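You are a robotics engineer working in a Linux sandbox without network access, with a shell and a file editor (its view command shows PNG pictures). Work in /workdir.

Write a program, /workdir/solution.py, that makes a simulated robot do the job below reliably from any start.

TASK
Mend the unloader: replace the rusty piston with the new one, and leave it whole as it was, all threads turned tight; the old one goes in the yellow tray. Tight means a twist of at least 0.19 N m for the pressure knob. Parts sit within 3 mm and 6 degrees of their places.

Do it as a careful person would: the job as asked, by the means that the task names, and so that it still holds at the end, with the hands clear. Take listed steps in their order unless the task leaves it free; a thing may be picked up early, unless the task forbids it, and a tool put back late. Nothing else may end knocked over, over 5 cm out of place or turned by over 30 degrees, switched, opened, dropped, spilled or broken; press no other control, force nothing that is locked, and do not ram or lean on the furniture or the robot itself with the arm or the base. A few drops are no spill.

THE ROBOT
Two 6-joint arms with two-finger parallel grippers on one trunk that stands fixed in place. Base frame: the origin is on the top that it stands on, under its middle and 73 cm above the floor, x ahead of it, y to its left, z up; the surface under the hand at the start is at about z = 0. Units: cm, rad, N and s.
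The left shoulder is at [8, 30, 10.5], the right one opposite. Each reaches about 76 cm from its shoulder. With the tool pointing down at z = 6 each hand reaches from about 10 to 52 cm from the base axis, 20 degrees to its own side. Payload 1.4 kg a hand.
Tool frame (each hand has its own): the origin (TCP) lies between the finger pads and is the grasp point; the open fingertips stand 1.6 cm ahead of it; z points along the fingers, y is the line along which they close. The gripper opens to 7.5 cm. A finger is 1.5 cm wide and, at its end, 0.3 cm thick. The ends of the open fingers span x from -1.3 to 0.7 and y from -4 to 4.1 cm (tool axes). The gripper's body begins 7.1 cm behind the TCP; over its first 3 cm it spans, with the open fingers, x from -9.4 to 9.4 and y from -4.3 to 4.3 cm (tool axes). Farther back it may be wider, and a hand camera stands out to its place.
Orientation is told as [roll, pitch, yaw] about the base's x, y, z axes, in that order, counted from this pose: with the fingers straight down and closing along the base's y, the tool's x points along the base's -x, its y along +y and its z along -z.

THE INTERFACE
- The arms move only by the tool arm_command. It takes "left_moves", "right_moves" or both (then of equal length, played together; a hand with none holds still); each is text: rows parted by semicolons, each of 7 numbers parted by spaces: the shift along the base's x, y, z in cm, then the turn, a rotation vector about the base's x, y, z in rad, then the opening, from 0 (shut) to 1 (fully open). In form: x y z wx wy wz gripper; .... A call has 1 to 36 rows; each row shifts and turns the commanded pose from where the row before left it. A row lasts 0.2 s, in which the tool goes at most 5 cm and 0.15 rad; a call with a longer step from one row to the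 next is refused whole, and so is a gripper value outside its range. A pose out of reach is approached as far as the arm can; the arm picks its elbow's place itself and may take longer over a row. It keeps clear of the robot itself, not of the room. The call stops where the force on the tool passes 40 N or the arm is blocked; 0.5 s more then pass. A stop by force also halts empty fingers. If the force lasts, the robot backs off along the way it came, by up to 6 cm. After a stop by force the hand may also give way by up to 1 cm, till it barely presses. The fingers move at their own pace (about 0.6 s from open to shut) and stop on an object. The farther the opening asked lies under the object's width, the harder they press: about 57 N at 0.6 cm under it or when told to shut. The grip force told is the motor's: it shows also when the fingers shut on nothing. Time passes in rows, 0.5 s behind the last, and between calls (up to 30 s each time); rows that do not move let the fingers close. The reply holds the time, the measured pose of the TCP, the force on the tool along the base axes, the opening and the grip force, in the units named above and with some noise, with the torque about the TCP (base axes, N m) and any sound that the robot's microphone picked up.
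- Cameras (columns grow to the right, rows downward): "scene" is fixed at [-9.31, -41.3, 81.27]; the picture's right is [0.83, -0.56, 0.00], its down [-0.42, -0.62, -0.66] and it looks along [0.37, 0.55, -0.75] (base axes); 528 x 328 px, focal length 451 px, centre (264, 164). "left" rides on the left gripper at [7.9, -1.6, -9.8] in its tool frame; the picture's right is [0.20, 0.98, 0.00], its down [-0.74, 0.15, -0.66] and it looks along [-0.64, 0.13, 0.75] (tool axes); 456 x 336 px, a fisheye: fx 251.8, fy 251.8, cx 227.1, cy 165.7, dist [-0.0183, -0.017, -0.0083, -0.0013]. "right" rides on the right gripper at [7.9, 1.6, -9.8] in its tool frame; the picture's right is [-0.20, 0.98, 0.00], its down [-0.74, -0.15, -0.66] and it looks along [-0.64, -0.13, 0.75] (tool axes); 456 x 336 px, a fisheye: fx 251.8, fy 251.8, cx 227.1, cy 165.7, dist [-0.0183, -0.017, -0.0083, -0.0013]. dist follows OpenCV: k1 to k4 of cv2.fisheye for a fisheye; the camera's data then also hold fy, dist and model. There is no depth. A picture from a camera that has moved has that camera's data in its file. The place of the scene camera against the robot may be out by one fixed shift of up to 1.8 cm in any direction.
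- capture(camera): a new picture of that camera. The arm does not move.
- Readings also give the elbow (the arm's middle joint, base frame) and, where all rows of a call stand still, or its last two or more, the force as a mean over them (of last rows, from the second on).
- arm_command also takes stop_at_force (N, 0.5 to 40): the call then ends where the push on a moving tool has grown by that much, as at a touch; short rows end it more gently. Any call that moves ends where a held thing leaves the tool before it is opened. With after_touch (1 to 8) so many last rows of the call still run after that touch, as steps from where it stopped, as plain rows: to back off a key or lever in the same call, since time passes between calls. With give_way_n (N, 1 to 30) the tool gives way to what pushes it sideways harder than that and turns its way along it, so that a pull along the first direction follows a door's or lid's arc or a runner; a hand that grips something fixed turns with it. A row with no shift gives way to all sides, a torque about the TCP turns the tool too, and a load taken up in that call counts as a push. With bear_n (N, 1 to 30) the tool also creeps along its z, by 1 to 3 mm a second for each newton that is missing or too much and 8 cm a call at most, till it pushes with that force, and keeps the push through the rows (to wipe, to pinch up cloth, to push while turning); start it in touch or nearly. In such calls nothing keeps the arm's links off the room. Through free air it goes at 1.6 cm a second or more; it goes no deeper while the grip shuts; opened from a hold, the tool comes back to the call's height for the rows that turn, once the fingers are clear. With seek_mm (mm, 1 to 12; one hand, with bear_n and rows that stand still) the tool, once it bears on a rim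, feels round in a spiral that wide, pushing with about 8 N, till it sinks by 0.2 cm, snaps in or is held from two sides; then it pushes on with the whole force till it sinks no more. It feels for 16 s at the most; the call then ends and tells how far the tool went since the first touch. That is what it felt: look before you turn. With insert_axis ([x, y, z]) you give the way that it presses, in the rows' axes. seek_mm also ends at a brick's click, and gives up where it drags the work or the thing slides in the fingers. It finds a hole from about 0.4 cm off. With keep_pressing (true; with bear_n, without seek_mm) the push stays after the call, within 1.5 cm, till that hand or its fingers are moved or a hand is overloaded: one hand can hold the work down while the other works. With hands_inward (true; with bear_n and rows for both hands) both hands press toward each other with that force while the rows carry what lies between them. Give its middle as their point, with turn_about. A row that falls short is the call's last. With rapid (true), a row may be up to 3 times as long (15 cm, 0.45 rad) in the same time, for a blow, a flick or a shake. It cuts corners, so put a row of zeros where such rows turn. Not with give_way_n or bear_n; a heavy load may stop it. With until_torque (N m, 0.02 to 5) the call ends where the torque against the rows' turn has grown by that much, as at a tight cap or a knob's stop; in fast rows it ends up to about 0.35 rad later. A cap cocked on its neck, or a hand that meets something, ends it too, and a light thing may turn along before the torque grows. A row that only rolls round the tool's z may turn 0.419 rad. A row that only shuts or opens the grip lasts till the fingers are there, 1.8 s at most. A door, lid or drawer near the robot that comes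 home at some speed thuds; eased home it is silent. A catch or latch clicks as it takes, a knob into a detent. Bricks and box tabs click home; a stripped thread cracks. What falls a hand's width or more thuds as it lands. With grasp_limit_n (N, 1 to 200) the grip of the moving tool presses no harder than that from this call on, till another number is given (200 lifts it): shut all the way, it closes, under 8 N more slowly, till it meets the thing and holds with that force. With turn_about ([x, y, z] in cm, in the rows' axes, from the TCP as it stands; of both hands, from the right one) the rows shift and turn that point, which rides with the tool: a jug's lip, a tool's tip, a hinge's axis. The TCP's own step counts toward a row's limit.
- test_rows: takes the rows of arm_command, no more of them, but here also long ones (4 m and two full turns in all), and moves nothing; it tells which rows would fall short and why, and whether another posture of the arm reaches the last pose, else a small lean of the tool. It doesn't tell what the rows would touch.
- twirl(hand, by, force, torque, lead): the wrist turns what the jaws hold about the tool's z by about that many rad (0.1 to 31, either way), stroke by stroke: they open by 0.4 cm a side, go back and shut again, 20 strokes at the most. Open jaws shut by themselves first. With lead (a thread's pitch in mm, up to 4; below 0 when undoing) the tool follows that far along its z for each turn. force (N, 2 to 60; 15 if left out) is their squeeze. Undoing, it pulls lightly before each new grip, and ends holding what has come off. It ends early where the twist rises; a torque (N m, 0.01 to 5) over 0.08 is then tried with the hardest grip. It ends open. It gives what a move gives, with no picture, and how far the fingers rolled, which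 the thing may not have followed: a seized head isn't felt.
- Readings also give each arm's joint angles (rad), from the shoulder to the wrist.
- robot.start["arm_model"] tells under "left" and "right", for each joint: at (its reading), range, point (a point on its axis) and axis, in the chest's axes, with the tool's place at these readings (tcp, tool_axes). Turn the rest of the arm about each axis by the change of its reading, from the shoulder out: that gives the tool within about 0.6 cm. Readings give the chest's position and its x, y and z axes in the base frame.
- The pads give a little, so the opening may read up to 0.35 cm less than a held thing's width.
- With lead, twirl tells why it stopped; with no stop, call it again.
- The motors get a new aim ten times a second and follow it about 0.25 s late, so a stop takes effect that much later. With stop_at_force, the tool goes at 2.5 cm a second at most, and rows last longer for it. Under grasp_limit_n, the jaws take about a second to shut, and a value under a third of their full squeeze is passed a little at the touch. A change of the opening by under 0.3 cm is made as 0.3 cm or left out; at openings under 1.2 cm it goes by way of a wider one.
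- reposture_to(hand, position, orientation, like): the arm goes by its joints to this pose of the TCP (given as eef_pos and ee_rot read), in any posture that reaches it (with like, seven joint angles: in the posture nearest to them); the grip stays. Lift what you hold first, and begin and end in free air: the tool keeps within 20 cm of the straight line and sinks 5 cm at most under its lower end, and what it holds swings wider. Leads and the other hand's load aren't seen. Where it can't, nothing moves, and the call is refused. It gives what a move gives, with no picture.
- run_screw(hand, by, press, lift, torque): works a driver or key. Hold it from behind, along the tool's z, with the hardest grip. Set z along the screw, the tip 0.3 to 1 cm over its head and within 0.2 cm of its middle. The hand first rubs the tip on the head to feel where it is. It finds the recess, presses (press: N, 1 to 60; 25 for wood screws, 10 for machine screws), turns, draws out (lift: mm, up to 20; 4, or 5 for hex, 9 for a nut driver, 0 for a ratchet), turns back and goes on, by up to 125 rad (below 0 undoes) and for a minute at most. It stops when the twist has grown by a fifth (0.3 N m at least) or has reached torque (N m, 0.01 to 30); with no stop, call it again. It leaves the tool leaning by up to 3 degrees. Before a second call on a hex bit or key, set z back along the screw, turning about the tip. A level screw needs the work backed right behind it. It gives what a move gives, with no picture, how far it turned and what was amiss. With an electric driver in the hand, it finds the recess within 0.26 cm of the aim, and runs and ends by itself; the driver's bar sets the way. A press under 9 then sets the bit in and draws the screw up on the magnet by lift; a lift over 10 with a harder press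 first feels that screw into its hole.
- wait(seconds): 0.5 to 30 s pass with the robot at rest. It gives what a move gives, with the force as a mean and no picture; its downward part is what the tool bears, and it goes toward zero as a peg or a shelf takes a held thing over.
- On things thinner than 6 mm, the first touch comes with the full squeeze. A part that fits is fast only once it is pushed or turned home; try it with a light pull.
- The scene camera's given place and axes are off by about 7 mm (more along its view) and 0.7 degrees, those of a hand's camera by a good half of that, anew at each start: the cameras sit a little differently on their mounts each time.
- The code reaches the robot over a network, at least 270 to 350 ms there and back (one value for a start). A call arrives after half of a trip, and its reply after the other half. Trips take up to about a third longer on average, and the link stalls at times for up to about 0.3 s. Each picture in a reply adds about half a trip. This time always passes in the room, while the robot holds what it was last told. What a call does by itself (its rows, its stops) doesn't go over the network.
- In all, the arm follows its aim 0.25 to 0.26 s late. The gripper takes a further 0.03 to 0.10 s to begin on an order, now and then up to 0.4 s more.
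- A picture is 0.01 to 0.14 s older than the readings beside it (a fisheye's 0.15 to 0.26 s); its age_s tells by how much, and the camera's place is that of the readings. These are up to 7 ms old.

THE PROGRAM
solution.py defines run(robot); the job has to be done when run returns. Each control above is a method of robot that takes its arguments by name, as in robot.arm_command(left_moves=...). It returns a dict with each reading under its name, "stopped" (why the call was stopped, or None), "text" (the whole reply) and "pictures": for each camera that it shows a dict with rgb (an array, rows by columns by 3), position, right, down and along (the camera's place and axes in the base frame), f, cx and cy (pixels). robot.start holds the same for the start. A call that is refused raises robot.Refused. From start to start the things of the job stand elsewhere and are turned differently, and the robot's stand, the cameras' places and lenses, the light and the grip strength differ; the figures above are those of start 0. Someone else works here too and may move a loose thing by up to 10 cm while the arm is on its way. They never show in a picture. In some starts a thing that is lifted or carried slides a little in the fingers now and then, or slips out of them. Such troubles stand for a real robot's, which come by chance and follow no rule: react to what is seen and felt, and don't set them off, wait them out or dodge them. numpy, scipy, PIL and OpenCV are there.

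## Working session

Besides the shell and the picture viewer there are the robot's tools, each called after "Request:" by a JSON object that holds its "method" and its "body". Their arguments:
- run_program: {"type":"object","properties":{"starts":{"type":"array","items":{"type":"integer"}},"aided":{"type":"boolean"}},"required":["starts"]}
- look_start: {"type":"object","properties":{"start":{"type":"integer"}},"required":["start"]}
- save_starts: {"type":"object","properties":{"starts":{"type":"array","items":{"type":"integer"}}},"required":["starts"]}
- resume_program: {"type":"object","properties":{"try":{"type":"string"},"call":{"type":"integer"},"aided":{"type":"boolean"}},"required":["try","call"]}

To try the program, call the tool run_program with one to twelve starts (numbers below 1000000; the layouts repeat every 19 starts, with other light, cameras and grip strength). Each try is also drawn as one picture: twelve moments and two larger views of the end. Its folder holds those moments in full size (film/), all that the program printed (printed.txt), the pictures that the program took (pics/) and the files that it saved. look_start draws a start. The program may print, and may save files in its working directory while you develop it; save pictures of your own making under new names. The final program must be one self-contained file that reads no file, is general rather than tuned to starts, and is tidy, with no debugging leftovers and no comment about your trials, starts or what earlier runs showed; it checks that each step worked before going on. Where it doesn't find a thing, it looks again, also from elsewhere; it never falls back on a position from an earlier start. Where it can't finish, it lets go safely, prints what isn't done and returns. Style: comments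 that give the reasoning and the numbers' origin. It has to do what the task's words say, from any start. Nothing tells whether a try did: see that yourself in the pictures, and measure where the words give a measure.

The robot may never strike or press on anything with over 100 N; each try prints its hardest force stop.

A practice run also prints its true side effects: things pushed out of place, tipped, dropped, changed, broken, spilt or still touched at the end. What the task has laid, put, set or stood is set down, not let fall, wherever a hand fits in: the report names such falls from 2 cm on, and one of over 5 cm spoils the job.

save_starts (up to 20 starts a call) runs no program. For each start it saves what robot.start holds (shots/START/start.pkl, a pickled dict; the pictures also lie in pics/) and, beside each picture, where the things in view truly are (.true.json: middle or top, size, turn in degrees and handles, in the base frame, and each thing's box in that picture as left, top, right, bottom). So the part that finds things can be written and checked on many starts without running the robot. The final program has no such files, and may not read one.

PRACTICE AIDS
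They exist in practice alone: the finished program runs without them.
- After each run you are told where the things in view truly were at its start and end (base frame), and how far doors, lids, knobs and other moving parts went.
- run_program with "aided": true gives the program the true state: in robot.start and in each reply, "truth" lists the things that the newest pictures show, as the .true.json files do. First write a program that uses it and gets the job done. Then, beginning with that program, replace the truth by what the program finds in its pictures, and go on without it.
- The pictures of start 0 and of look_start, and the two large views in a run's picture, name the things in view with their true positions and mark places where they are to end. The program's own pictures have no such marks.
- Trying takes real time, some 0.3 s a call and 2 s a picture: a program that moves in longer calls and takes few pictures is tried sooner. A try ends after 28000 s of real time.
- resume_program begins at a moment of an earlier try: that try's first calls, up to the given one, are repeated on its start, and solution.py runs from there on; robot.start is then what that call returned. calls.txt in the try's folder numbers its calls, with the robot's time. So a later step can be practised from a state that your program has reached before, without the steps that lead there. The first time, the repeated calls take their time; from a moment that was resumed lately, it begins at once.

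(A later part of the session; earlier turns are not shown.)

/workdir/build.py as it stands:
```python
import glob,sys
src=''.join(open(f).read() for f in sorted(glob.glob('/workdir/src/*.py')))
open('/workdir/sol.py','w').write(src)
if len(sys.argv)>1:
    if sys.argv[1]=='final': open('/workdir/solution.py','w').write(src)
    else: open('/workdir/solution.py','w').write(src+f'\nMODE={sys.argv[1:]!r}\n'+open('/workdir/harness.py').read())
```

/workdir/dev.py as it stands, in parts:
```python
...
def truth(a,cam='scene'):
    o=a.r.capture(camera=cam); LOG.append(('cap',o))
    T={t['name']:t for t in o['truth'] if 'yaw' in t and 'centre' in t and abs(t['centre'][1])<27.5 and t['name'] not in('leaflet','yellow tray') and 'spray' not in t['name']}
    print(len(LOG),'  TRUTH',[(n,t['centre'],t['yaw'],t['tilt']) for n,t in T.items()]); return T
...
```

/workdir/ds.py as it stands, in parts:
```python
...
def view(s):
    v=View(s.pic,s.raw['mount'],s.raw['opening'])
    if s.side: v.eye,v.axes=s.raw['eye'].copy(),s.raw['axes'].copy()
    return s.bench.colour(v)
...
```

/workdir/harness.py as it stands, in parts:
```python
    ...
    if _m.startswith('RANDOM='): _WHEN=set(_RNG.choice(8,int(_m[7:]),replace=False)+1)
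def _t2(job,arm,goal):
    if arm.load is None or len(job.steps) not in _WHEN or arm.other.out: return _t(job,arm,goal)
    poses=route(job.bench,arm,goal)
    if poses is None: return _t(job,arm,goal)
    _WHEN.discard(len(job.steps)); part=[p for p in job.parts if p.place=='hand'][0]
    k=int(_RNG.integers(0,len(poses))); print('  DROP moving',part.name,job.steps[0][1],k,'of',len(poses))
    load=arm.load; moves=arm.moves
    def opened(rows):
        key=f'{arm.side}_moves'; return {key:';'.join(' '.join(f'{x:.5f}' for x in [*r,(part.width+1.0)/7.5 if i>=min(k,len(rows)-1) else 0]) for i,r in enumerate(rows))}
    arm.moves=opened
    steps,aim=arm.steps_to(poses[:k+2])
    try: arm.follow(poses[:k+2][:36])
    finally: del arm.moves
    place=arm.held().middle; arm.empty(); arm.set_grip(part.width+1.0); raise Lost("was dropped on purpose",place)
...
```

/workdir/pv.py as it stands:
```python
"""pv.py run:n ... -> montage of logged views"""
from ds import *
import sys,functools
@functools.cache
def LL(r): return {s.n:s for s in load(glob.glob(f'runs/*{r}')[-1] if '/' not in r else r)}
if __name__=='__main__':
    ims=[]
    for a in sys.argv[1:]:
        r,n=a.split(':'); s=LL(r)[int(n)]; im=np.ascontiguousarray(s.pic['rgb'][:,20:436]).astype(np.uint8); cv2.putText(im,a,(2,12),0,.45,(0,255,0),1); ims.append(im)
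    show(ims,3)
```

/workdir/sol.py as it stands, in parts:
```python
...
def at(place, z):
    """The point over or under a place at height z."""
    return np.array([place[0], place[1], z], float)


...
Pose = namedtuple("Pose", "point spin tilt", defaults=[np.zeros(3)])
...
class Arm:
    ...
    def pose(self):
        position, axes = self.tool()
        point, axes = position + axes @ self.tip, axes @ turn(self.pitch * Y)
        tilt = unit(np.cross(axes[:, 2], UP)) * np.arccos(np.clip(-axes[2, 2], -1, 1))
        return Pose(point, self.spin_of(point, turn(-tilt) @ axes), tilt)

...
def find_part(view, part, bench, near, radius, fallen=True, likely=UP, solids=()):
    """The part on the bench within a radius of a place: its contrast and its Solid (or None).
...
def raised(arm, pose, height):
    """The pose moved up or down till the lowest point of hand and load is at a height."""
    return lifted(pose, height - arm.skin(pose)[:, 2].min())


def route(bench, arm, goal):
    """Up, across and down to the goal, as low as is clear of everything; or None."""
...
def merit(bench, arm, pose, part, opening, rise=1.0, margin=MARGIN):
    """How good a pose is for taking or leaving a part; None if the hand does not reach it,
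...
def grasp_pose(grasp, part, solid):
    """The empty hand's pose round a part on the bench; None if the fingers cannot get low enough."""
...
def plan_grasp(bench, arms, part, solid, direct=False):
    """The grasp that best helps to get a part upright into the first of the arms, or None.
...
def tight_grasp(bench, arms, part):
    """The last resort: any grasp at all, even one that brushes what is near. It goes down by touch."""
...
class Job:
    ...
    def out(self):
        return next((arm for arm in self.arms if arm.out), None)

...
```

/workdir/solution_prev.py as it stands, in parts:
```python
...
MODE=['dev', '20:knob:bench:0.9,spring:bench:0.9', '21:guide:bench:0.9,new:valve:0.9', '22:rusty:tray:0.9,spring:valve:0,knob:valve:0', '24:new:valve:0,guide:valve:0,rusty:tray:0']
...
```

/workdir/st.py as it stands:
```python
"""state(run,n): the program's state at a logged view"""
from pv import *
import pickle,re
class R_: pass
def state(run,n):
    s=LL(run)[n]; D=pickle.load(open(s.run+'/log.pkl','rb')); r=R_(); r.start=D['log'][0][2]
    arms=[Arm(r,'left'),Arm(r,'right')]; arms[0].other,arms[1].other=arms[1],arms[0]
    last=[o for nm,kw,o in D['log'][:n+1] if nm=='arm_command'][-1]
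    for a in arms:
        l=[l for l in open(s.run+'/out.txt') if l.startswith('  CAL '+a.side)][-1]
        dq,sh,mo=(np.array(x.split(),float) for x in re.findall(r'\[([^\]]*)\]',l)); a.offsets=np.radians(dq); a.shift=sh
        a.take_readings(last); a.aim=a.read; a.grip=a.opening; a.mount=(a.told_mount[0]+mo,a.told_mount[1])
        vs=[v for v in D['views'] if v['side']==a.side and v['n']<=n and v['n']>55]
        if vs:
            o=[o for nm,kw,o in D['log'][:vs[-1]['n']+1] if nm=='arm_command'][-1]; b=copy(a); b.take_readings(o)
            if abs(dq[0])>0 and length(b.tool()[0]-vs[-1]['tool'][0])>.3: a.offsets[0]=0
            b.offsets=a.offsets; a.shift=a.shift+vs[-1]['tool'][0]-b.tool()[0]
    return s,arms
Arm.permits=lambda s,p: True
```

```bash
cd /workdir && cat > t87.py <<'E'
from st import *
import time
for run,n,name in (('045_start207',377,'guide'),('045_start214',225,'new piston')):
    s,arms=state(run,n); part=s.parts[name]; v=view(s)
    sc,so=find_part(v,part,s.bench,at(part.solid.middle,0),3.5,likely=part.solid.axis); part.solid=so; t=time.time()
    print(run,so.middle,so.axis,s.truth[name][:2],plan_grasp(s.bench,arms,part,so))
    try:
        g=tight_grasp(s.bench,arms,part); p=grasp_pose(g,part,so); print(g.arm.side,g[1:],p,merit(s.bench,g.arm,p,part,g.opening,margin=0),route(s.bench,g.arm,raised(g.arm,p,7.5)) is not None,time.time()-t)
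    except Failed as e: print(e)
D=LL('045_start209'); n=max(D); s,arms=state('045_start209',n); a=arms[1]; print(a.pose())
r=route(s.bench,a,Pose(at(a.base+[15,-3,0],16.),0.)); print(r and np.array([p.point for p in r]))
E
python t87.py
```

```text
045_start207 [ 45.89 -15.21   1.21] [-0.39  0.7   0.6 ] (array([ 45.93, -15.17,   1.3 ]), 50) None
left (np.float64(6.024287160354081), np.float64(0.6899999999999996), np.float64(5.7092937233784244), 0.0) Pose(point=array([ 45.41, -15.09,   1.79]), spin=np.float64(0.5936720202908159), tilt=array([-0.18, -0.67, -0.  ])) -0.6491505867471384 True 2.582073926925659
045_start214 [26.78 27.56  0.36] [ 0.87  0.49 -0.09] (array([26.99, 27.31,  0.8 ]), 96) Grasp(arm=<sol.Arm object at 0x7f9a59ce3ed0>, yaw=np.float64(-0.29069312951386617), pitch=0.7, opening=np.float64(6.917710947690894), margin=0.4)
left (np.float64(6.250899524075926), np.float64(0.5099999999999997), np.float64(6.3352935659010345), 0.0) Pose(point=array([27.3 , 27.54,  1.38]), spin=np.float64(0.08307701074872398), tilt=array([-0.02, -0.51, -0.  ])) 0.08817499765401436 True 1.4913194179534912
Pose(point=array([ 5.84, 14.13, 12.16]), spin=np.float64(1.296942341928025), tilt=array([ 0.11, -0.  ,  0.  ]))
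[[  5.84  14.13  12.16]
 [  5.84  14.13  12.16]
 [  7.18  13.5   12.32]
 [  8.74  12.55  12.48]
 [ 10.47  11.15  12.64]
 [ 12.23   9.17  12.8 ]
 [ 13.79   6.6   12.96]
 [ 14.86   3.62  13.12]
 [ 15.28   0.57  13.28]
 [ 15.13  -2.19  13.44]
 [ 14.62  -4.49  13.6 ]
 [ 13.93  -6.31  13.76]
 [ 13.2   -7.71  13.92]
 [ 13.43  -9.43  14.08]
 [ 14.06 -11.4   14.24]
 [ 14.69 -13.36  14.4 ]
 [ 15.32 -15.33  14.56]
 [ 15.95 -17.29  14.72]
 [ 16.74 -19.1   14.88]
 [ 18.05 -20.56  15.04]
 [ 19.27 -22.37  15.2 ]
 [ 20.27 -24.45  15.36]
 [ 20.95 -26.7   15.52]
 [ 21.27 -28.97  15.68]
 [ 21.27 -31.1   15.84]
 [ 21.01 -33.    16.  ]
 [ 21.01 -33.    16.  ]
 [ 21.01 -33.    16.  ]
 [ 21.01 -33.    16.  ]]
```

```bash
cd /workdir && python - <<'E'
s=open('harness.py').read()
s=s.replace("def _t2(job,arm,goal):","if any(m.startswith('FLIP=') and str(_START) in m[5:].split(',') for m in MODE): _WHEN=set()\ndef _t2(job,arm,goal):")
open('harness.py','w').write(s)
E
python build.py dev RANDOM=2 FLIP=215,216,217,218
```

```text
(no output)
```

Request:
{"method": "run_program", "body": {"starts": [215,216,217,218,219,220,221,222,223,224,225,226], "aided": true}}

```text
start 215: the program ran to its end; ended at 747 s after 444 calls; force stops 0; side effects: none; picture: runs/047_start215/film.png
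truly, at the start (base frame, cm): new piston middle [19.8, 8.7, 2.2], turned 161.0 degrees; pressure knob middle [29.5, -3.0, 7.4], turned -90.0 degrees; scrap top [15.1, -5.1, 0.4], turned -130.0 degrees; green spray tip middle [37.3, 26.5, 2.1], turned -90.0 degrees; red spray tip middle [32.9, 26.5, 2.1], turned -90.0 degrees; nozzle cone middle [30.5, -33.0, 3.4], turned -90.0 degrees; black spray tip middle [28.5, 26.5, 2.1], turned -90.0 degrees; rotor middle [33.5, -41.0, 1.9], turned -90.0 degrees; white spray tip middle [24.1, 26.5, 2.1], turned -90.0 degrees; control panel middle [32.0, 46.5, 2.3], turned -90.0 degrees; gauze filter middle [24.5, -41.0, 1.3], turned -90.0 degrees; yellow spray tip middle [19.7, 26.5, 2.1], turned -90.0 degrees; hour meter middle [18.5, 34.0, 1.3], turned -102.0 degrees; leaflet middle [57.9, 46.5, 13.3], turned -90.0 degrees; nozzle inlet body middle [30.5, -52.0, 2.2], turned -90.0 degrees; pressure gauge middle [18.3, 42.0, 1.4], turned -65.0 degrees
truly, at the end (base frame, cm): new piston middle [29.5, -3.0, 5.2], turned 141.0 degrees; pressure knob middle [29.5, -3.0, 7.4], turned -119.0 degrees; rusty piston middle [14.8, -5.2, 2.6], turned -72.0 degrees; scrap top [15.1, -5.1, 0.4], turned -130.0 degrees; hour meter middle [18.5, 34.0, 1.3], turned -102.0 degrees; yellow spray tip middle [19.7, 26.5, 2.1], turned -90.0 degrees; white spray tip middle [24.1, 26.5, 2.1], turned -90.0 degrees; nozzle cone middle [30.5, -33.0, 3.4], turned -90.0 degrees; pressure gauge middle [18.3, 42.0, 1.4], turned -65.0 degrees; black spray tip middle [28.5, 26.5, 2.1], turned -90.0 degrees; gauze filter middle [24.5, -41.0, 1.3], turned -90.0 degrees; red spray tip middle [32.9, 26.5, 2.1], turned -90.0 degrees; rotor middle [33.5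, -41.0, 1.9], turned -90.0 degrees; control panel middle [32.0, 46.5, 2.3], turned -90.0 degrees; green spray tip middle [37.3, 26.5, 2.1], turned -90.0 degrees; nozzle inlet body middle [30.5, -52.0, 2.2], turned -90.0 degrees
['Done: the new piston is in the valve and the rusty one in the tray.', 'END', 'cpu 74 t 746.8 calls 444']

start 216: the program ran to its end; ended at 941 s after 572 calls; force stops 0; side effects: none; picture: runs/047_start216/film.png
truly, at the start (base frame, cm): new piston middle [28.5, 26.9, 2.2], turned -143.0 degrees; pressure knob middle [29.5, 12.0, 7.4], turned -90.0 degrees; scrap top [38.0, 17.6, 0.4], turned 14.0 degrees; rotor middle [33.5, -26.0, 1.9], turned -90.0 degrees; green spray tip middle [37.3, 41.5, 2.1], turned -90.0 degrees; nozzle inlet body middle [30.5, -37.0, 2.2], turned -90.0 degrees; yellow tray middle [38.0, 17.6, 1.1], turned 14.0 degrees; red spray tip middle [32.9, 41.5, 2.1], turned -90.0 degrees; nozzle cone middle [30.5, -18.0, 3.4], turned -90.0 degrees; black spray tip middle [28.5, 41.5, 2.1], turned -90.0 degrees; gauze filter middle [24.5, -26.0, 1.3], turned -90.0 degrees; leaflet middle [57.9, -37.0, 13.3], turned -90.0 degrees; white spray tip middle [24.1, 41.5, 2.1], turned -90.0 degrees; leaflet middle [56.2, 14.5, 13.3], turned -90.0 degrees; yellow spray tip middle [19.7, 41.5, 2.1], turned -90.0 degrees; hour meter middle [18.5, 49.0, 1.3], turned -102.0 degrees
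truly, at the end (base frame, cm): pressure knob middle [29.5, 12.0, 7.4], turned 87.0 degrees; rusty piston middle [38.2, 17.3, 2.6], turned -81.0 degrees; scrap top [38.0, 17.6, 0.4], turned 14.0 degrees; yellow spray tip middle [19.7, 41.5, 2.1], turned -90.0 degrees; white spray tip middle [24.1, 41.5, 2.1], turned -90.0 degrees; gauze filter middle [24.5, -26.0, 1.3], turned -90.0 degrees; black spray tip middle [28.5, 41.5, 2.1], turned -90.0 degrees; nozzle inlet body middle [30.5, -37.0, 2.2], turned -90.0 degrees; red spray tip middle [32.9, 41.5, 2.1], turned -90.0 degrees; rotor middle [33.5, -26.0, 1.9], turned -90.0 degrees; nozzle cone middle [30.5, -18.0, 3.4], turned -90.0 degrees; hour meter middle [18.5, 49.0, 1.3], turned -102.0 degrees; green spray tip middle [37.3, 41.5, 2.1], turned -90.0 degrees; yellow tray middle [38.0, 17.6, 1.1], turned 14.0 degrees; pressure gauge middle [18.3, 57.0, 1.4], turned -65.0 degrees; control panel middle [32.0, 61.5, 2.3], turned -90.0 degrees
['Done: the new piston is in the valve and the rusty one in the tray.', 'END', 'cpu 135 t 940.5 calls 572']

start 217: the program ran to its end; ended at 756 s after 426 calls; force stops 0; side effects: none; picture: runs/047_start217/film.png
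truly, at the start (base frame, cm): new piston middle [37.0, -9.5, 2.2], turned 72.0 degrees; pressure knob middle [29.5, -3.0, 7.4], turned -90.0 degrees; green spray tip middle [37.3, 26.5, 2.1], turned -90.0 degrees; red spray tip middle [32.9, 26.5, 2.1], turned -90.0 degrees; nozzle cone middle [30.5, -33.0, 3.4], turned -90.0 degrees; black spray tip middle [28.5, 26.5, 2.1], turned -90.0 degrees; rotor middle [33.5, -41.0, 1.9], turned -90.0 degrees; white spray tip middle [24.1, 26.5, 2.1], turned -90.0 degrees; control panel middle [32.0, 46.5, 2.3], turned -90.0 degrees; gauze filter middle [24.5, -41.0, 1.3], turned -90.0 degrees; hour meter middle [18.5, 34.0, 1.3], turned -102.0 degrees; leaflet middle [57.9, 46.5, 13.3], turned -90.0 degrees; nozzle inlet body middle [30.5, -52.0, 2.2], turned -90.0 degrees; yellow tray middle [20.1, -16.1, 1.1], turned -68.0 degrees; pressure gauge middle [18.3, 42.0, 1.4], turned -65.0 degrees; leaflet middle [57.9, -52.0, 13.3], turned -90.0 degrees
truly, at the end (base frame, cm): new piston middle [29.5, -3.0, 5.2], turned 87.0 degrees; piston guide middle [12.8, -7.3, 1.1], turned -169.0 degrees; blue spring middle [20.6, 4.3, 1.6], turned -80.0 degrees; pressure knob middle [19.1, -3.1, 3.0], turned 43.0 degrees; rusty piston middle [19.9, -16.5, 2.6], turned -95.0 degrees; scrap top [20.1, -16.1, 0.4], turned -68.0 degrees; yellow tray middle [20.1, -16.1, 1.1], turned -68.0 degrees; nozzle cone middle [30.5, -33.0, 3.4], turned -90.0 degrees; gauze filter middle [24.5, -41.0, 1.3], turned -90.0 degrees; rotor middle [33.5, -41.0, 1.9], turned -90.0 degrees; nozzle inlet body middle [30.5, -52.0, 2.2], turned -90.0 degrees; leaflet middle [51.3, -3.2, 13.3], turned -87.0 degrees; leaflet middle [57.9, -52.0, 13.3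], turned -90.0 degrees; hour meter middle [18.5, 34.0, 1.3], turned -102.0 degrees
['Stopped: the guide does not get to the valve. Not done: guide to the valve, spring to the valve, knob to the valve.', 'END', 'cpu 205 t 655.6 calls 426']

start 218: the program ran to its end; ended at 1168 s after 770 calls; force stops 0; side effects: none; picture: runs/047_start218/film.png
truly, at the start (base frame, cm): new piston middle [30.1, 21.5, 2.2], turned -157.0 degrees; pressure knob middle [29.5, 7.0, 7.4], turned -90.0 degrees; scrap top [19.4, -1.7, 0.4], turned -155.0 degrees; rotor middle [33.5, -31.0, 1.9], turned -90.0 degrees; black spray tip middle [28.5, 36.5, 2.1], turned -90.0 degrees; red spray tip middle [32.9, 36.5, 2.1], turned -90.0 degrees; white spray tip middle [24.1, 36.5, 2.1], turned -90.0 degrees; green spray tip middle [37.3, 36.5, 2.1], turned -90.0 degrees; nozzle cone middle [30.5, -23.0, 3.4], turned -90.0 degrees; yellow spray tip middle [19.7, 36.5, 2.1], turned -90.0 degrees; nozzle inlet body middle [30.5, -42.0, 2.2], turned -90.0 degrees; gauze filter middle [24.5, -31.0, 1.3], turned -90.0 degrees; leaflet middle [57.9, -42.0, 13.3], turned -90.0 degrees; hour meter middle [18.5, 44.0, 1.3], turned -102.0 degrees; pressure gauge middle [18.3, 52.0, 1.4], turned -65.0 degrees; control panel middle [32.0, 56.5, 2.3], turned -90.0 degrees
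truly, at the end (base frame, cm): pressure knob middle [29.5, 7.0, 7.4], turned -163.0 degrees; rusty piston middle [19.4, -1.9, 2.6], turned -113.0 degrees; scrap top [19.4, -1.7, 0.4], turned -155.0 degrees; yellow spray tip middle [19.7, 36.5, 2.1], turned -90.0 degrees; white spray tip middle [24.1, 36.5, 2.1], turned -90.0 degrees; gauze filter middle [24.5, -31.0, 1.3], turned -90.0 degrees; black spray tip middle [28.5, 36.5, 2.1], turned -90.0 degrees; red spray tip middle [32.9, 36.5, 2.1], turned -90.0 degrees; hour meter middle [18.5, 44.0, 1.3], turned -102.0 degrees; nozzle cone middle [30.5, -23.0, 3.4], turned -90.0 degrees; nozzle inlet body middle [30.5, -42.0, 2.2], turned -90.0 degrees; rotor middle [33.5, -31.0, 1.9], turned -90.0 degrees; green spray tip middle [37.3, 36.5, 2.1], turned -90.0 degrees; pressure gauge middle [18.3, 52.0, 1.4], turned -65.0 degrees; control panel middle [32.0, 56.5, 2.3], turned -90.0 degrees; soap knob middle [18.8, 58.9, 0.9], turned -130.0 degrees
['Done: the new piston is in the valve and the rusty one in the tray.', 'END', 'cpu 250 t 1167.5 calls 770']

start 219: the program ran to its end; ended at 738 s after 445 calls; force stops 0; side effects: none; picture: runs/047_start219/film.png
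truly, at the start (base frame, cm): new piston middle [40.1, -10.4, 2.2], turned 129.0 degrees; pressure knob middle [34.5, 2.0, 7.4], turned -90.0 degrees; scrap top [20.7, 13.9, 0.4], turned 5.0 degrees; red spray tip middle [37.9, 31.5, 2.1], turned -90.0 degrees; green spray tip middle [42.3, 31.5, 2.1], turned -90.0 degrees; nozzle cone middle [35.5, -28.0, 3.4], turned -90.0 degrees; black spray tip middle [33.5, 31.5, 2.1], turned -90.0 degrees; rotor middle [38.5, -36.0, 1.9], turned -90.0 degrees; white spray tip middle [29.1, 31.5, 2.1], turned -90.0 degrees; gauze filter middle [29.5, -36.0, 1.3], turned -90.0 degrees; yellow spray tip middle [24.7, 31.5, 2.1], turned -90.0 degrees; nozzle inlet body middle [35.5, -47.0, 2.2], turned -90.0 degrees; hour meter middle [23.5, 39.0, 1.3], turned -102.0 degrees; control panel middle [37.0, 51.5, 2.3], turned -90.0 degrees; pressure gauge middle [23.3, 47.0, 1.4], turned -65.0 degrees; yellow tray middle [20.7, 13.9, 1.1], turned 5.0 degrees
truly, at the end (base frame, cm): pressure knob middle [34.5, 2.0, 7.4], turned 51.0 degrees; rusty piston middle [20.6, 14.2, 2.6], turned -94.0 degrees; scrap top [20.7, 13.9, 0.4], turned 5.0 degrees; yellow spray tip middle [24.7, 31.5, 2.1], turned -90.0 degrees; hour meter middle [23.5, 39.0, 1.3], turned -102.0 degrees; white spray tip middle [29.1, 31.5, 2.1], turned -90.0 degrees; gauze filter middle [29.5, -36.0, 1.3], turned -90.0 degrees; black spray tip middle [33.5, 31.5, 2.1], turned -90.0 degrees; nozzle cone middle [35.5, -28.0, 3.4], turned -90.0 degrees; red spray tip middle [37.9, 31.5, 2.1], turned -90.0 degrees; rotor middle [38.5, -36.0, 1.9], turned -90.0 degrees; yellow tray middle [20.7, 13.9, 1.1], turned 5.0 degrees; nozzle inlet body middle [35.5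, -47.0, 2.2], turned -90.0 degrees; green spray tip middle [42.3, 31.5, 2.1], turned -90.0 degrees; soap knob middle [23.8, 53.9, 0.9], turned -130.0 degrees; control panel middle [37.0, 51.5, 2.3], turned -90.0 degrees
['Done: the new piston is in the valve and the rusty one in the tray.', 'END', 'cpu 70 t 737.6 calls 445']

start 220: the program ran to its end; ended at 344 s after 190 calls; force stops 0; side effects: none; picture: runs/047_start220/film.png
truly, at the start (base frame, cm): new piston middle [10.4, 17.2, 2.2], turned -50.0 degrees; pressure knob middle [24.5, 12.0, 7.4], turned -90.0 degrees; scrap top [20.9, -4.9, 0.4], turned -92.0 degrees; leaflet middle [52.9, -37.0, 13.3], turned -90.0 degrees; rotor middle [28.5, -26.0, 1.9], turned -90.0 degrees; green spray tip middle [32.3, 41.5, 2.1], turned -90.0 degrees; nozzle inlet body middle [25.5, -37.0, 2.2], turned -90.0 degrees; red spray tip middle [27.9, 41.5, 2.1], turned -90.0 degrees; nozzle cone middle [25.5, -18.0, 3.4], turned -90.0 degrees; leaflet middle [48.7, 11.0, 13.3], turned -98.0 degrees; black spray tip middle [23.5, 41.5, 2.1], turned -90.0 degrees; white spray tip middle [19.1, 41.5, 2.1], turned -90.0 degrees; yellow tray middle [20.9, -4.9, 1.1], turned -92.0 degrees; hour meter middle [13.5, 49.0, 1.3], turned -102.0 degrees; leaflet middle [52.9, 61.5, 13.3], turned -90.0 degrees; control panel middle [27.0, 61.5, 2.3], turned -90.0 degrees
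truly, at the end (base frame, cm): new piston middle [36.3, 8.4, 0.8], turned 77.0 degrees; piston guide middle [33.6, 18.9, 1.1], turned -144.0 degrees; blue spring middle [26.2, 23.7, 1.6], turned -63.0 degrees; pressure knob middle [14.1, 10.7, 3.0], turned -11.0 degrees; rusty piston middle [21.0, -5.7, 2.6], turned -69.0 degrees; scrap top [20.9, -4.9, 0.4], turned -92.0 degrees; nozzle inlet body middle [25.5, -37.0, 2.2], turned -90.0 degrees; gauze filter middle [19.5, -26.0, 1.3], turned -90.0 degrees; rotor middle [28.5, -26.0, 1.9], turned -90.0 degrees; nozzle cone middle [25.5, -18.0, 3.4], turned -90.0 degrees; hour meter middle [13.5, 49.0, 1.3], turned -102.0 degrees; pressure gauge middle [13.3, 57.0, 1.4], turned -65.0 degrees; control panel middle [27.0, 61.5, 2.3], turned -90.0 degrees; yellow tray middle [20.9, -4.9, 1.1], turned -92.0 degrees; leaflet middle [52.9, -37.0, 13.3], turned -90.0 degrees; soap knob middle [13.8, 63.9, 0.9], turned -130.0 degrees
['Stopped: no hand can get at the new piston. Not done: new piston to the valve, guide to the valve, spring to the valve, knob to the valve.', 'END', 'cpu 48 t 344.2 calls 190']

start 221: the program ran to its end; ended at 757 s after 457 calls; force stops 0; side effects: none; picture: runs/047_start221/film.png
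truly, at the start (base frame, cm): new piston middle [29.2, 4.3, 2.2], turned 32.0 degrees; pressure knob middle [34.5, 2.0, 7.4], turned -90.0 degrees; scrap top [26.9, -11.2, 0.4], turned -87.0 degrees; red spray tip middle [37.9, 31.5, 2.1], turned -90.0 degrees; green spray tip middle [42.3, 31.5, 2.1], turned -90.0 degrees; nozzle cone middle [35.5, -28.0, 3.4], turned -90.0 degrees; black spray tip middle [33.5, 31.5, 2.1], turned -90.0 degrees; rotor middle [38.5, -36.0, 1.9], turned -90.0 degrees; white spray tip middle [29.1, 31.5, 2.1], turned -90.0 degrees; gauze filter middle [29.5, -36.0, 1.3], turned -90.0 degrees; yellow spray tip middle [24.7, 31.5, 2.1], turned -90.0 degrees; nozzle inlet body middle [35.5, -47.0, 2.2], turned -90.0 degrees; hour meter middle [23.5, 39.0, 1.3], turned -102.0 degrees; control panel middle [37.0, 51.5, 2.3], turned -90.0 degrees; yellow tray middle [26.9, -11.2, 1.1], turned -87.0 degrees; pressure gauge middle [23.3, 47.0, 1.4], turned -65.0 degrees
truly, at the end (base frame, cm): pressure knob middle [34.5, 2.0, 7.4], turned 9.0 degrees; rusty piston middle [27.2, -11.6, 2.6], turned -100.0 degrees; scrap top [26.9, -11.2, 0.4], turned -87.0 degrees; yellow spray tip middle [24.7, 31.5, 2.1], turned -90.0 degrees; hour meter middle [23.5, 39.0, 1.3], turned -102.0 degrees; white spray tip middle [29.1, 31.5, 2.1], turned -90.0 degrees; gauze filter middle [29.5, -36.0, 1.3], turned -90.0 degrees; black spray tip middle [33.5, 31.5, 2.1], turned -90.0 degrees; nozzle cone middle [35.5, -28.0, 3.4], turned -90.0 degrees; pressure gauge middle [23.3, 47.0, 1.4], turned -65.0 degrees; red spray tip middle [37.9, 31.5, 2.1], turned -90.0 degrees; rotor middle [38.5, -36.0, 1.9], turned -90.0 degrees; nozzle inlet body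 middle [35.5, -47.0, 2.2], turned -90.0 degrees; green spray tip middle [42.3, 31.5, 2.1], turned -90.0 degrees; soap knob middle [23.8, 53.9, 0.9], turned -130.0 degrees; yellow tray middle [26.9, -11.2, 1.1], turned -87.0 degrees
['Done: the new piston is in the valve and the rusty one in the tray.', 'END', 'cpu 85 t 756.8 calls 457']

start 222: the program ran to its end; ended at 685 s after 399 calls; force stops 0; side effects: none; picture: runs/047_start222/film.png
truly, at the start (base frame, cm): new piston middle [25.6, 7.2, 2.2], turned 10.0 degrees; pressure knob middle [29.5, -3.0, 7.4], turned -90.0 degrees; scrap top [26.5, -16.8, 0.4], turned -89.0 degrees; green spray tip middle [37.3, 26.5, 2.1], turned -90.0 degrees; red spray tip middle [32.9, 26.5, 2.1], turned -90.0 degrees; nozzle cone middle [30.5, -33.0, 3.4], turned -90.0 degrees; black spray tip middle [28.5, 26.5, 2.1], turned -90.0 degrees; rotor middle [33.5, -41.0, 1.9], turned -90.0 degrees; white spray tip middle [24.1, 26.5, 2.1], turned -90.0 degrees; control panel middle [32.0, 46.5, 2.3], turned -90.0 degrees; yellow tray middle [26.5, -16.8, 1.1], turned -89.0 degrees; gauze filter middle [24.5, -41.0, 1.3], turned -90.0 degrees; yellow spray tip middle [19.7, 26.5, 2.1], turned -90.0 degrees; hour meter middle [18.5, 34.0, 1.3], turned -102.0 degrees; leaflet middle [57.9, 46.5, 13.3], turned -90.0 degrees; nozzle inlet body middle [30.5, -52.0, 2.2], turned -90.0 degrees
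truly, at the end (base frame, cm): new piston middle [29.5, -3.0, 5.2], turned -3.0 degrees; pressure knob middle [29.5, -3.0, 7.4], turned 133.0 degrees; rusty piston middle [26.3, -16.7, 2.6], turned -105.0 degrees; scrap top [26.5, -16.8, 0.4], turned -89.0 degrees; yellow spray tip middle [19.7, 26.5, 2.1], turned -90.0 degrees; white spray tip middle [24.1, 26.5, 2.1], turned -90.0 degrees; hour meter middle [18.5, 34.0, 1.3], turned -102.0 degrees; nozzle cone middle [30.5, -33.0, 3.4], turned -90.0 degrees; black spray tip middle [28.5, 26.5, 2.1], turned -90.0 degrees; gauze filter middle [24.5, -41.0, 1.3], turned -90.0 degrees; pressure gauge middle [18.3, 42.0, 1.4], turned -65.0 degrees; red spray tip middle [32.9, 26.5, 2.1], turned -90.0 degrees; rotor middle [33.5, -41.0, 1.9], turned -90.0 degrees; green spray tip middle [37.3, 26.5, 2.1], turned -90.0 degrees; control panel middle [32.0, 46.5, 2.3], turned -90.0 degrees; yellow tray middle [26.5, -16.8, 1.1], turned -89.0 degrees
['Done: the new piston is in the valve and the rusty one in the tray.', 'END', 'cpu 61 t 684.8 calls 399']

start 223: the program ran to its end; ended at 671 s after 425 calls; force stops 0; side effects: none; picture: runs/047_start223/film.png
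truly, at the start (base frame, cm): new piston middle [29.7, 26.5, 2.2], turned -135.0 degrees; pressure knob middle [34.5, 12.0, 7.4], turned -90.0 degrees; scrap top [35.1, -5.6, 0.4], turned -123.0 degrees; rotor middle [38.5, -26.0, 1.9], turned -90.0 degrees; nozzle inlet body middle [35.5, -37.0, 2.2], turned -90.0 degrees; red spray tip middle [37.9, 41.5, 2.1], turned -90.0 degrees; green spray tip middle [42.3, 41.5, 2.1], turned -90.0 degrees; nozzle cone middle [35.5, -18.0, 3.4], turned -90.0 degrees; gauze filter middle [29.5, -26.0, 1.3], turned -90.0 degrees; black spray tip middle [33.5, 41.5, 2.1], turned -90.0 degrees; white spray tip middle [29.1, 41.5, 2.1], turned -90.0 degrees; yellow spray tip middle [24.7, 41.5, 2.1], turned -90.0 degrees; leaflet middle [62.9, -37.0, 13.3], turned -90.0 degrees; leaflet middle [57.8, 9.6, 13.3], turned -98.0 degrees; yellow tray middle [35.1, -5.6, 1.1], turned -123.0 degrees; hour meter middle [23.5, 49.0, 1.3], turned -102.0 degrees
truly, at the end (base frame, cm): pressure knob middle [34.5, 12.0, 7.4], turned -147.0 degrees; rusty piston middle [35.5, -5.6, 2.6], turned -57.0 degrees; scrap top [35.1, -5.6, 0.4], turned -123.0 degrees; yellow spray tip middle [24.7, 41.5, 2.1], turned -90.0 degrees; white spray tip middle [29.1, 41.5, 2.1], turned -90.0 degrees; gauze filter middle [29.5, -26.0, 1.3], turned -90.0 degrees; black spray tip middle [33.5, 41.5, 2.1], turned -90.0 degrees; nozzle inlet body middle [35.5, -37.0, 2.2], turned -90.0 degrees; hour meter middle [23.5, 49.0, 1.3], turned -102.0 degrees; red spray tip middle [37.9, 41.5, 2.1], turned -90.0 degrees; rotor middle [38.5, -26.0, 1.9], turned -90.0 degrees; nozzle cone middle [35.5, -18.0, 3.4], turned -90.0 degrees; green spray tip middle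 [42.3, 41.5, 2.1], turned -90.0 degrees; pressure gauge middle [23.3, 57.0, 1.4], turned -65.0 degrees; yellow tray middle [35.1, -5.6, 1.1], turned -123.0 degrees; soap knob middle [23.8, 63.9, 0.9], turned -130.0 degrees
['Done: the new piston is in the valve and the rusty one in the tray.', 'END', 'cpu 42 t 670.5 calls 425']

start 224: the program ran to its end; ended at 1660 s after 474 calls; force stops 0; side effects: none; picture: runs/047_start224/film.png
truly, at the start (base frame, cm): new piston middle [16.4, 16.7, 2.2], turned 120.0 degrees; pressure knob middle [24.5, -3.0, 7.4], turned -90.0 degrees; scrap top [23.7, -20.6, 0.4], turned -68.0 degrees; green spray tip middle [32.3, 26.5, 2.1], turned -90.0 degrees; red spray tip middle [27.9, 26.5, 2.1], turned -90.0 degrees; nozzle cone middle [25.5, -33.0, 3.4], turned -90.0 degrees; black spray tip middle [23.5, 26.5, 2.1], turned -90.0 degrees; rotor middle [28.5, -41.0, 1.9], turned -90.0 degrees; leaflet middle [52.9, 46.5, 13.3], turned -90.0 degrees; yellow tray middle [23.7, -20.6, 1.1], turned -68.0 degrees; control panel middle [27.0, 46.5, 2.3], turned -90.0 degrees; white spray tip middle [19.1, 26.5, 2.1], turned -90.0 degrees; leaflet middle [50.5, -7.3, 13.3], turned -91.0 degrees; gauze filter middle [19.5, -41.0, 1.3], turned -90.0 degrees; leaflet middle [52.9, -52.0, 13.3], turned -90.0 degrees; yellow spray tip middle [14.7, 26.5, 2.1], turned -90.0 degrees
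truly, at the end (base frame, cm): new piston middle [24.5, -3.0, 5.2], turned 98.0 degrees; piston guide middle [-5.7, -14.0, 1.1], turned 83.0 degrees; blue spring middle [33.5, -8.8, 1.6], turned -90.0 degrees; pressure knob middle [14.2, -2.9, 3.0], turned 6.0 degrees; rusty piston middle [24.0, -20.8, 2.6], turned -32.0 degrees; scrap top [23.7, -20.6, 0.4], turned -68.0 degrees; white spray tip middle [19.1, 26.5, 2.1], turned -90.0 degrees; black spray tip middle [23.5, 26.5, 2.1], turned -90.0 degrees; yellow spray tip middle [14.7, 26.5, 2.1], turned -90.0 degrees; red spray tip middle [27.9, 26.5, 2.1], turned -90.0 degrees; hour meter middle [13.5, 34.0, 1.3], turned -102.0 degrees; green spray tip middle [32.3, 26.5, 2.1], turned -90.0 degrees; pressure gauge middle [13.3, 42.0, 1.4], turned -65.0 degrees; yellow tray middle [23.7, -20.6, 1.1], turned -68.0 degrees; control panel middle [27.0, 46.5, 2.3], turned -90.0 degrees; soap knob middle [13.8, 48.9, 0.9], turned -130.0 degrees
['RuntimeError: CAP', '', 'cpu 909 t 1648.5 calls 473']

start 225: the program ran to its end; ended at 718 s after 474 calls; force stops 0; side effects: none; picture: runs/047_start225/film.png
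truly, at the start (base frame, cm): new piston middle [22.2, 11.9, 2.2], turned -51.0 degrees; pressure knob middle [29.5, -3.0, 7.4], turned -90.0 degrees; scrap top [18.5, -10.3, 0.4], turned -78.0 degrees; green spray tip middle [37.3, 26.5, 2.1], turned -90.0 degrees; red spray tip middle [32.9, 26.5, 2.1], turned -90.0 degrees; nozzle cone middle [30.5, -33.0, 3.4], turned -90.0 degrees; black spray tip middle [28.5, 26.5, 2.1], turned -90.0 degrees; rotor middle [33.5, -41.0, 1.9], turned -90.0 degrees; white spray tip middle [24.1, 26.5, 2.1], turned -90.0 degrees; control panel middle [32.0, 46.5, 2.3], turned -90.0 degrees; gauze filter middle [24.5, -41.0, 1.3], turned -90.0 degrees; yellow spray tip middle [19.7, 26.5, 2.1], turned -90.0 degrees; hour meter middle [18.5, 34.0, 1.3], turned -102.0 degrees; leaflet middle [57.9, 46.5, 13.3], turned -90.0 degrees; nozzle inlet body middle [30.5, -52.0, 2.2], turned -90.0 degrees; pressure gauge middle [18.3, 42.0, 1.4], turned -65.0 degrees
truly, at the end (base frame, cm): new piston middle [29.5, -3.0, 5.2], turned 54.0 degrees; piston guide middle [29.5, -3.0, 5.9], turned -124.0 degrees; blue spring middle [29.5, -3.0, 8.1], turned -107.0 degrees; pressure knob middle [29.5, -3.0, 7.4], turned 71.0 degrees; rusty piston middle [19.0, -10.1, 2.6], turned -66.0 degrees; scrap top [18.5, -10.3, 0.4], turned -78.0 degrees; yellow spray tip middle [19.7, 26.5, 2.1], turned -90.0 degrees; hour meter middle [18.5, 34.0, 1.3], turned -102.0 degrees; white spray tip middle [24.1, 26.5, 2.1], turned -90.0 degrees; nozzle cone middle [30.5, -33.0, 3.4], turned -90.0 degrees; black spray tip middle [28.5, 26.5, 2.1], turned -90.0 degrees; gauze filter middle [24.5, -41.0, 1.3], turned -90.0 degrees; pressure gauge middle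 [18.3, 42.0, 1.4], turned -65.0 degrees; red spray tip middle [32.9, 26.5, 2.1], turned -90.0 degrees; rotor middle [33.5, -41.0, 1.9], turned -90.0 degrees; green spray tip middle [37.3, 26.5, 2.1], turned -90.0 degrees
['Done: the new piston is in the valve and the rusty one in the tray.', 'END', 'cpu 57 t 717.7 calls 474']

start 226: the program ran to its end; ended at 976 s after 394 calls; force stops 0; side effects: none; picture: runs/047_start226/film.png
truly, at the start (base frame, cm): new piston middle [25.0, -9.2, 2.2], turned 63.0 degrees; pressure knob middle [29.5, -3.0, 7.4], turned -90.0 degrees; scrap top [32.8, 14.8, 0.4], turned -148.0 degrees; green spray tip middle [37.3, 26.5, 2.1], turned -90.0 degrees; red spray tip middle [32.9, 26.5, 2.1], turned -90.0 degrees; nozzle cone middle [30.5, -33.0, 3.4], turned -90.0 degrees; black spray tip middle [28.5, 26.5, 2.1], turned -90.0 degrees; rotor middle [33.5, -41.0, 1.9], turned -90.0 degrees; white spray tip middle [24.1, 26.5, 2.1], turned -90.0 degrees; yellow tray middle [32.8, 14.8, 1.1], turned -148.0 degrees; control panel middle [32.0, 46.5, 2.3], turned -90.0 degrees; gauze filter middle [24.5, -41.0, 1.3], turned -90.0 degrees; hour meter middle [18.5, 34.0, 1.3], turned -102.0 degrees; leaflet middle [57.9, 46.5, 13.3], turned -90.0 degrees; nozzle inlet body middle [30.5, -52.0, 2.2], turned -90.0 degrees; leaflet middle [57.9, -52.0, 13.3], turned -90.0 degrees
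truly, at the end (base frame, cm): new piston middle [26.8, -9.6, 1.2], turned -86.0 degrees; blue spring middle [38.4, -10.2, 1.6], turned -116.0 degrees; pressure knob middle [19.1, -3.1, 3.0], turned 37.0 degrees; rusty piston middle [33.2, 11.2, 2.6], turned -39.0 degrees; scrap top [32.8, 14.8, 0.4], turned -148.0 degrees; hour meter middle [18.5, 34.0, 1.3], turned -102.0 degrees; nozzle cone middle [30.5, -33.0, 3.4], turned -90.0 degrees; gauze filter middle [24.5, -41.0, 1.3], turned -90.0 degrees; rotor middle [33.5, -41.0, 1.9], turned -90.0 degrees; control panel middle [32.0, 46.5, 2.3], turned -90.0 degrees; nozzle inlet body middle [30.5, -52.0, 2.2], turned -90.0 degrees; yellow tray middle [32.8, 14.8, 1.1], turned -148.0 degrees; leaflet middle [57.9, 46.5, 13.3], turned -90.0 degrees; leaflet middle [57.9, -52.0, 13.3], turned -90.0 degrees
['Stopped: no hand can get at the new piston. Not done: new piston to the valve, guide to the valve, spring to the valve, knob to the valve.', 'END', 'cpu 405 t 975.6 calls 394']
```

```bash
cd /workdir && cat > lg.sh <<'E'
#!/bin/bash
# lg.sh run pattern [n]
grep -vE "^   #" runs/$1/out.txt | awk "/$2/{f=1} f" | grep -vE "FOUND .* r28.0 .* None|VALVEFIX|wiggle" | cut -c1-140 | head -${3:-60}
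E
chmod +x lg.sh; ./lg.sh 047_start217 "DROP" 70; echo; grep -c FLIPPED runs/047_start21[5-8]/out.txt; grep -c "DROP flip" runs/047_start21[5-8]/out.txt
```

```text
  DROP flip
  SPOT guide (array([ 33.91, -15.66,   0.  ]), np.float64(1.05)) pitch -0.00
> recover guide #175 t294.7
> locate guide #177 t297.0
  FOUND guide #180 r28.0 0.87 (array([ 33.06, -15.84,   1.33]), 53)
  PART guide #180 [-0.11  0.31 -0.06] tilt 50 believed 53 same at [ 33.06 -15.84   1.33]
  GRASP guide right spin -0.88 pitch 0.3 op 5.6
> take_from_bench guide #181 t304.3
  FOUND guide #183 r3.5 1.00 (array([ 32.91, -15.63,   1.2 ]), 53)
  PART guide #183 [0.03 0.09 0.08] tilt 50 believed 53 same at [ 32.91 -15.63   1.2 ]
  FOUND new piston #183 r6.0 0.51 (array([36.88, -9.06,  2.06]), 0)
  HELD guide #191 true-believed (tool axes) [ 0.03 -0.15 -0.01] tilt 49 believed 52.9
  DROP flip
  SPOT guide (array([29.41, 13.2 ,  0.  ]), np.float64(-1.2)) pitch 0.00
> recover guide #207 t357.6
> locate guide #209 t359.7
  FOUND guide #215 r28.0 0.94 (array([29.39, 21.01,  1.14]), 180)
  PART guide #215 [ 0.12 -0.23  0.01] tilt 180 believed 180 same at [29.39 21.01  1.14]
  FLIPPED
> bring rusty piston tray #215 t381.4
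> take_from_valve rusty piston #215 t381.4
  HELD rusty piston #226 true-believed (tool axes) [-0.06 -0.01  0.  ] tilt 1 believed 0.6
> scrap right rusty piston #226 t409.2
  HELD rusty piston #229 true-believed (tool axes) [-0.22  0.13 -0.04] tilt 0 believed 0.2
  FOUND rusty piston #238 r2.0 0.97 (array([ 20.07, -16.09,   2.53]), 0)
  PART rusty piston #238 [-0.26  0.17  0.02] tilt 0 believed 0 same at [ 20.07 -16.09   2.53]
> bring new piston valve #238 t426.1
  GRASP new piston right spin 1.20 pitch 0.0 op 4.4
> take_from_bench new piston #239 t426.1
  FOUND new piston #241 r2.0 0.36 (array([37.02, -9.03,  2.04]), 0)
  FOUND new piston #241 r12.0 0.36 (array([37.02, -9.03,  2.04]), 0)
  PART new piston #241 [-0.11  0.11  0.11] tilt 0 believed 0 same at [37.02 -9.03  2.04]
  FOUND new piston #243 r2.0 0.44 (array([37.01, -8.94,  2.01]), 0)
  PART new piston #243 [-0.1   0.02  0.14] tilt 0 believed 0 same at [37.01 -8.94  2.01]
  FOUND new piston #246 r2.0 0.41 (array([36.94, -8.81,  1.99]), 0)
  PART new piston #246 [-0.03 -0.11  0.16] tilt 0 believed 0 same at [36.94 -8.81  1.99]
  HELD new piston #250 true-believed (tool axes) [ 0.07 -0.03 -0.1 ] tilt 1 believed 0.9
> insert right new piston #250 t446.0
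  HELD new piston #253 true-believed (tool axes) [-0.05  0.01  0.01] tilt 1 believed 0.6
  HELD new piston #255 true-believed (tool axes) [-0.   -0.05  0.  ] tilt 1 believed 0.4
  HELD new piston #258 true-believed (tool axes) [ 0.02 -0.07 -0.  ] tilt 0 believed 0.1
> lower_in right new piston #259 t457.4
  INVALVE new piston #274 0.72 [ 0.   -0.08  3.  ]
> bring guide valve #274 t474.9
  GRASP guide left spin -1.20 pitch -0.57 op 5.6
> take_from_bench guide #275 t474.9
> rest right #275 t474.9
  FOUND guide #278 r3.5 1.00 (array([29.31, 21.11,  1.25]), 180)
  PART guide #278 [ 0.2  -0.33 -0.11] tilt 180 believed 180 same at [29.31 21.11  1.25]
  FOUND guide #280 r3.5 0.99 (array([29.31, 21.04,  1.25]), 180)
  PART guide #280 [ 0.19 -0.26 -0.1 ] tilt 180 believed 180 same at [29.31 21.04  1.25]
  FOUND guide #282 r3.5 1.00 (array([29.33, 20.97,  1.13]), 180)
  PART guide #282 [ 0.17 -0.19  0.01] tilt 180 believed 180 same at [29.33 20.97  1.13]
  HELD guide #288 true-believed (tool axes) [-0.14  0.17 -0.07] tilt 180 believed 179.3
> insert left guide new piston #288 t505.7
> park left guide #288 t505.7
  SPOT guide (array([29.41, 13.2 ,  0.  ]), np.float64(0.45)) pitch 0.74
  HELD guide #296 true-believed (tool axes) [-0.03  0.05 -0.02] tilt 106 believed 104.7
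  SLID guide #296 [-0.78 -0.01 -0.46]
  FOUND guide #304 r3.5 0.93 (array([29.68, 13.27,  0.96]), 180)
  PART guide #304 [ 0.33 -0.19  0.19] tilt 180 believed 180 CHANGED at [29.68 13.27  0.96]
  GRASP guide left spin 0.45 pitch 0.7 op 5.6
> take_from_bench guide #305 t525.6
  FOUND guide #307 r3.5 0.96 (array([29.86, 13.25,  0.99]), 180)
  PART guide #307 [ 0.15 -0.17  0.15] tilt 180 believed 180 same at [29.86 13.25  0.99]
  HELD guide #314 true-believed (tool axes) [-0.24  0.    0.09] tilt 180 believed 179.8
  SLID guide #314 [-0.3   0.02  0.18]
> insert left guide new piston #314 t542.8
> park left guide #314 t542.8
  SPOT guide (array([26.41, 10.08,  0.  ]), np.float64(1.35)) pitch -0.62

runs/047_start215/out.txt:1
runs/047_start216/out.txt:1
runs/047_start217/out.txt:1
runs/047_start218/out.txt:1
runs/047_start215/out.txt:2
runs/047_start216/out.txt:1
runs/047_start217/out.txt:2
runs/047_start218/out.txt:4
```

```bash
cd /workdir && ./lg.sh 047_start220 "DROP moving new" 30; echo; ./lg.sh 047_start226 "DROP" 90
```

```text
  DROP moving new piston valve 15 of 16
The new piston was dropped on purpose.
> recover new piston #182 t306.8
> seek_in_valve new piston #183 t308.0
  INVALVE new piston #186 0.34 [-0.14  0.14  4.2 ]
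> locate new piston #186 t310.3
  FOUND new piston #189 r28.0 0.73 (array([36.06,  7.74,  0.77]), 95)
  PART new piston #189 [-0.14  0.08  0.03] tilt 96 believed 95 same at [36.06  7.74  0.77]
  GRASP new piston None
> make_room new piston #189 t318.7
Stopped: no hand can get at the new piston. Not done: new piston to the valve, guide to the valve, spring to the valve, knob to the valve.
> withdraw  #189 t318.7
> rest left #189 t318.7
END
cpu 48 t 344.2 calls 190

  DROP moving new piston valve 8 of 13
The new piston was dropped on purpose.
> recover new piston #195 t308.2
> seek_in_valve new piston #196 t309.4
  INVALVE new piston #199 0.30 [-0.08 -0.08  2.2 ]
> locate new piston #199 t311.7
  FOUND new piston #202 r28.0 0.29 (array([25.7 , -9.89,  0.73]), 95)
  FOUND new piston #211 r28.0 0.55 (array([25.73, -9.98,  0.86]), 95)
  PART new piston #211 [1.13 0.26 0.34] tilt 107 believed 95 same at [25.73 -9.98  0.86]
  GRASP new piston right spin 0.18 pitch 0.7 op 4.4
> take_from_bench new piston #212 t364.9
  FOUND new piston #214 r3.5 0.25 None
  FOUND new piston #214 r12.0 0.25 None
The new piston is not where it was.
> recover new piston #214 t377.8
> seek_in_valve new piston #215 t384.9
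  INVALVE new piston #218 0.30 [-0.36  0.    4.2 ]
> locate new piston #218 t387.9
  FOUND new piston #233 r28.0 0.70 (array([26.76, -9.96,  0.73]), 95)
  PART new piston #233 [0.07 0.25 0.48] tilt 107 believed 95 same at [26.76 -9.96  0.73]
  GRASP new piston right spin 0.80 pitch 0.7 op 4.4
> take_from_bench new piston #234 t448.5
  FOUND new piston #236 r3.5 0.34 (array([ 25.92, -11.42,   2.29]), 0)
  FOUND new piston #236 r12.0 0.34 (array([ 25.92, -11.42,   2.29]), 0)
  PART new piston #236 [ 0.91  1.65 -1.14] tilt 107 believed 0 CHANGED at [ 25.92 -11.42   2.29]
  GRASP new piston right spin 0.75 pitch 0.0 op 4.4
> take_from_bench new piston #237 t459.7
  FOUND new piston #239 r2.0 0.27 (array([ 25.87, -11.32,   2.21]), 0)
  FOUND new piston #239 r12.0 0.31 (array([24.07, -7.2 ,  2.1 ]), 0)
  PART new piston #239 [ 0.96  1.56 -1.06] tilt 107 believed 0 same at [ 25.87 -11.32   2.21]
  FOUND new piston #241 r2.0 0.29 (array([ 26.36, -11.14,   2.06]), 0)
  FOUND new piston #241 r12.0 0.29 (array([ 26.36, -11.14,   2.06]), 0)
  PART new piston #241 [ 0.48  1.37 -0.91] tilt 107 believed 0 same at [ 26.36 -11.14   2.06]
  FOUND new piston #244 r2.0 0.25 None
  PART new piston #244 [ 0.48  1.37 -0.91] tilt 107 believed 0 same at [ 26.36 -11.14   2.06]
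The new piston is not between the fingers.
> recover new piston #247 t488.6
> seek_in_valve new piston #249 t491.4
  INVALVE new piston #252 0.31 [0.   0.08 2.8 ]
> locate new piston #252 t494.4
  FOUND new piston #258 r28.0 0.43 (array([26.78, -9.94,  0.74]), 95)
  PART new piston #258 [0.06 0.23 0.46] tilt 107 believed 95 same at [26.78 -9.94  0.74]
  GRASP new piston right spin 0.78 pitch 0.7 op 4.4
> take_from_bench new piston #259 t511.6
  FOUND new piston #261 r3.5 0.33 (array([ 25.86, -11.33,   2.28]), 0)
  FOUND new piston #261 r12.0 0.33 (array([ 25.86, -11.33,   2.28]), 0)
  PART new piston #261 [ 0.98  1.56 -1.13] tilt 107 believed 0 CHANGED at [ 25.86 -11.33   2.28]
  GRASP new piston right spin 0.75 pitch 0.0 op 4.4
> take_from_bench new piston #262 t523.6
  FOUND new piston #264 r2.0 0.25 None
  FOUND new piston #264 r12.0 0.25 None
The new piston is not where it was.
> recover new piston #264 t532.0
> seek_in_valve new piston #265 t538.2
  INVALVE new piston #268 0.33 [-0.08 -0.08  3.2 ]
> locate new piston #268 t541.2
  FOUND new piston #271 r28.0 0.27 (array([ 27.44, -11.44,   2.12]), 0)
  FOUND new piston #283 r28.0 0.27 (array([ 27.2 , -10.98,   2.06]), 0)
  FOUND new piston #286 r28.0 0.27 (array([ 28.59, -10.3 ,   2.12]), 0)
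  FOUND new piston #295 r28.0 0.37 (array([ 27.33, -11.52,   2.09]), 0)
  PART new piston #295 [-0.49  1.75 -0.94] tilt 107 believed 0 same at [ 27.33 -11.52   2.09]
  GRASP new piston right spin 0.75 pitch 0.0 op 4.4
> take_from_bench new piston #296 t644.9
  FOUND new piston #298 r2.0 0.25 None
  FOUND new piston #298 r12.0 0.29 (array([ 25.1 , -10.21,   0.73]), 95)
The new piston is not where it was.
> recover new piston #298 t656.9
> seek_in_valve new piston #299 t663.2
  INVALVE new piston #302 0.31 [0.14 0.36 4.2 ]
> locate new piston #302 t666.1
  FOUND new piston #305 r28.0 0.26 (array([ 27.48, -11.29,   2.1 ]), 0)
  FOUND new piston #308 r28.0 0.42 (array([26.6 , -9.95,  0.74]), 95)
  PART new piston #308 [0.23 0.24 0.47] tilt 107 believed 95 same at [26.6  -9.95  0.74]
  GRASP new piston right spin 0.72 pitch 0.7 op 4.4
> take_from_bench new piston #309 t683.1
  FOUND new piston #311 r3.5 0.30 (array([24.34, -7.51,  2.08]), 0)
  FOUND new piston #311 r12.0 0.30 (array([24.34, -7.51,  2.08]), 0)
  PART new piston #311 [ 2.49 -2.25 -0.93] tilt 107 believed 0 CHANGED at [24.34 -7.51  2.08]
  GRASP new piston right spin 0.00 pitch 0.0 op 4.4
> take_from_bench new piston #312 t696.1
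  FOUND new piston #314 r2.0 0.25 None
  FOUND new piston #314 r12.0 0.25 None
The new piston is not where it was.
> recover new piston #314 t705.4
> seek_in_valve new piston #315 t711.7
  INVALVE new piston #318 0.27 [-0.08 -0.08  2.2 ]
> locate new piston #318 t714.4
  FOUND new piston #330 r28.0 0.39 (array([ 26.81, -11.18,   1.88]), 0)
  PART new piston #330 [ 0.03  1.41 -0.73] tilt 107 believed 0 same at [ 26.81 -11.18   1.88]
  GRASP new piston right spin 0.60 pitch 0.0 op 4.4
```

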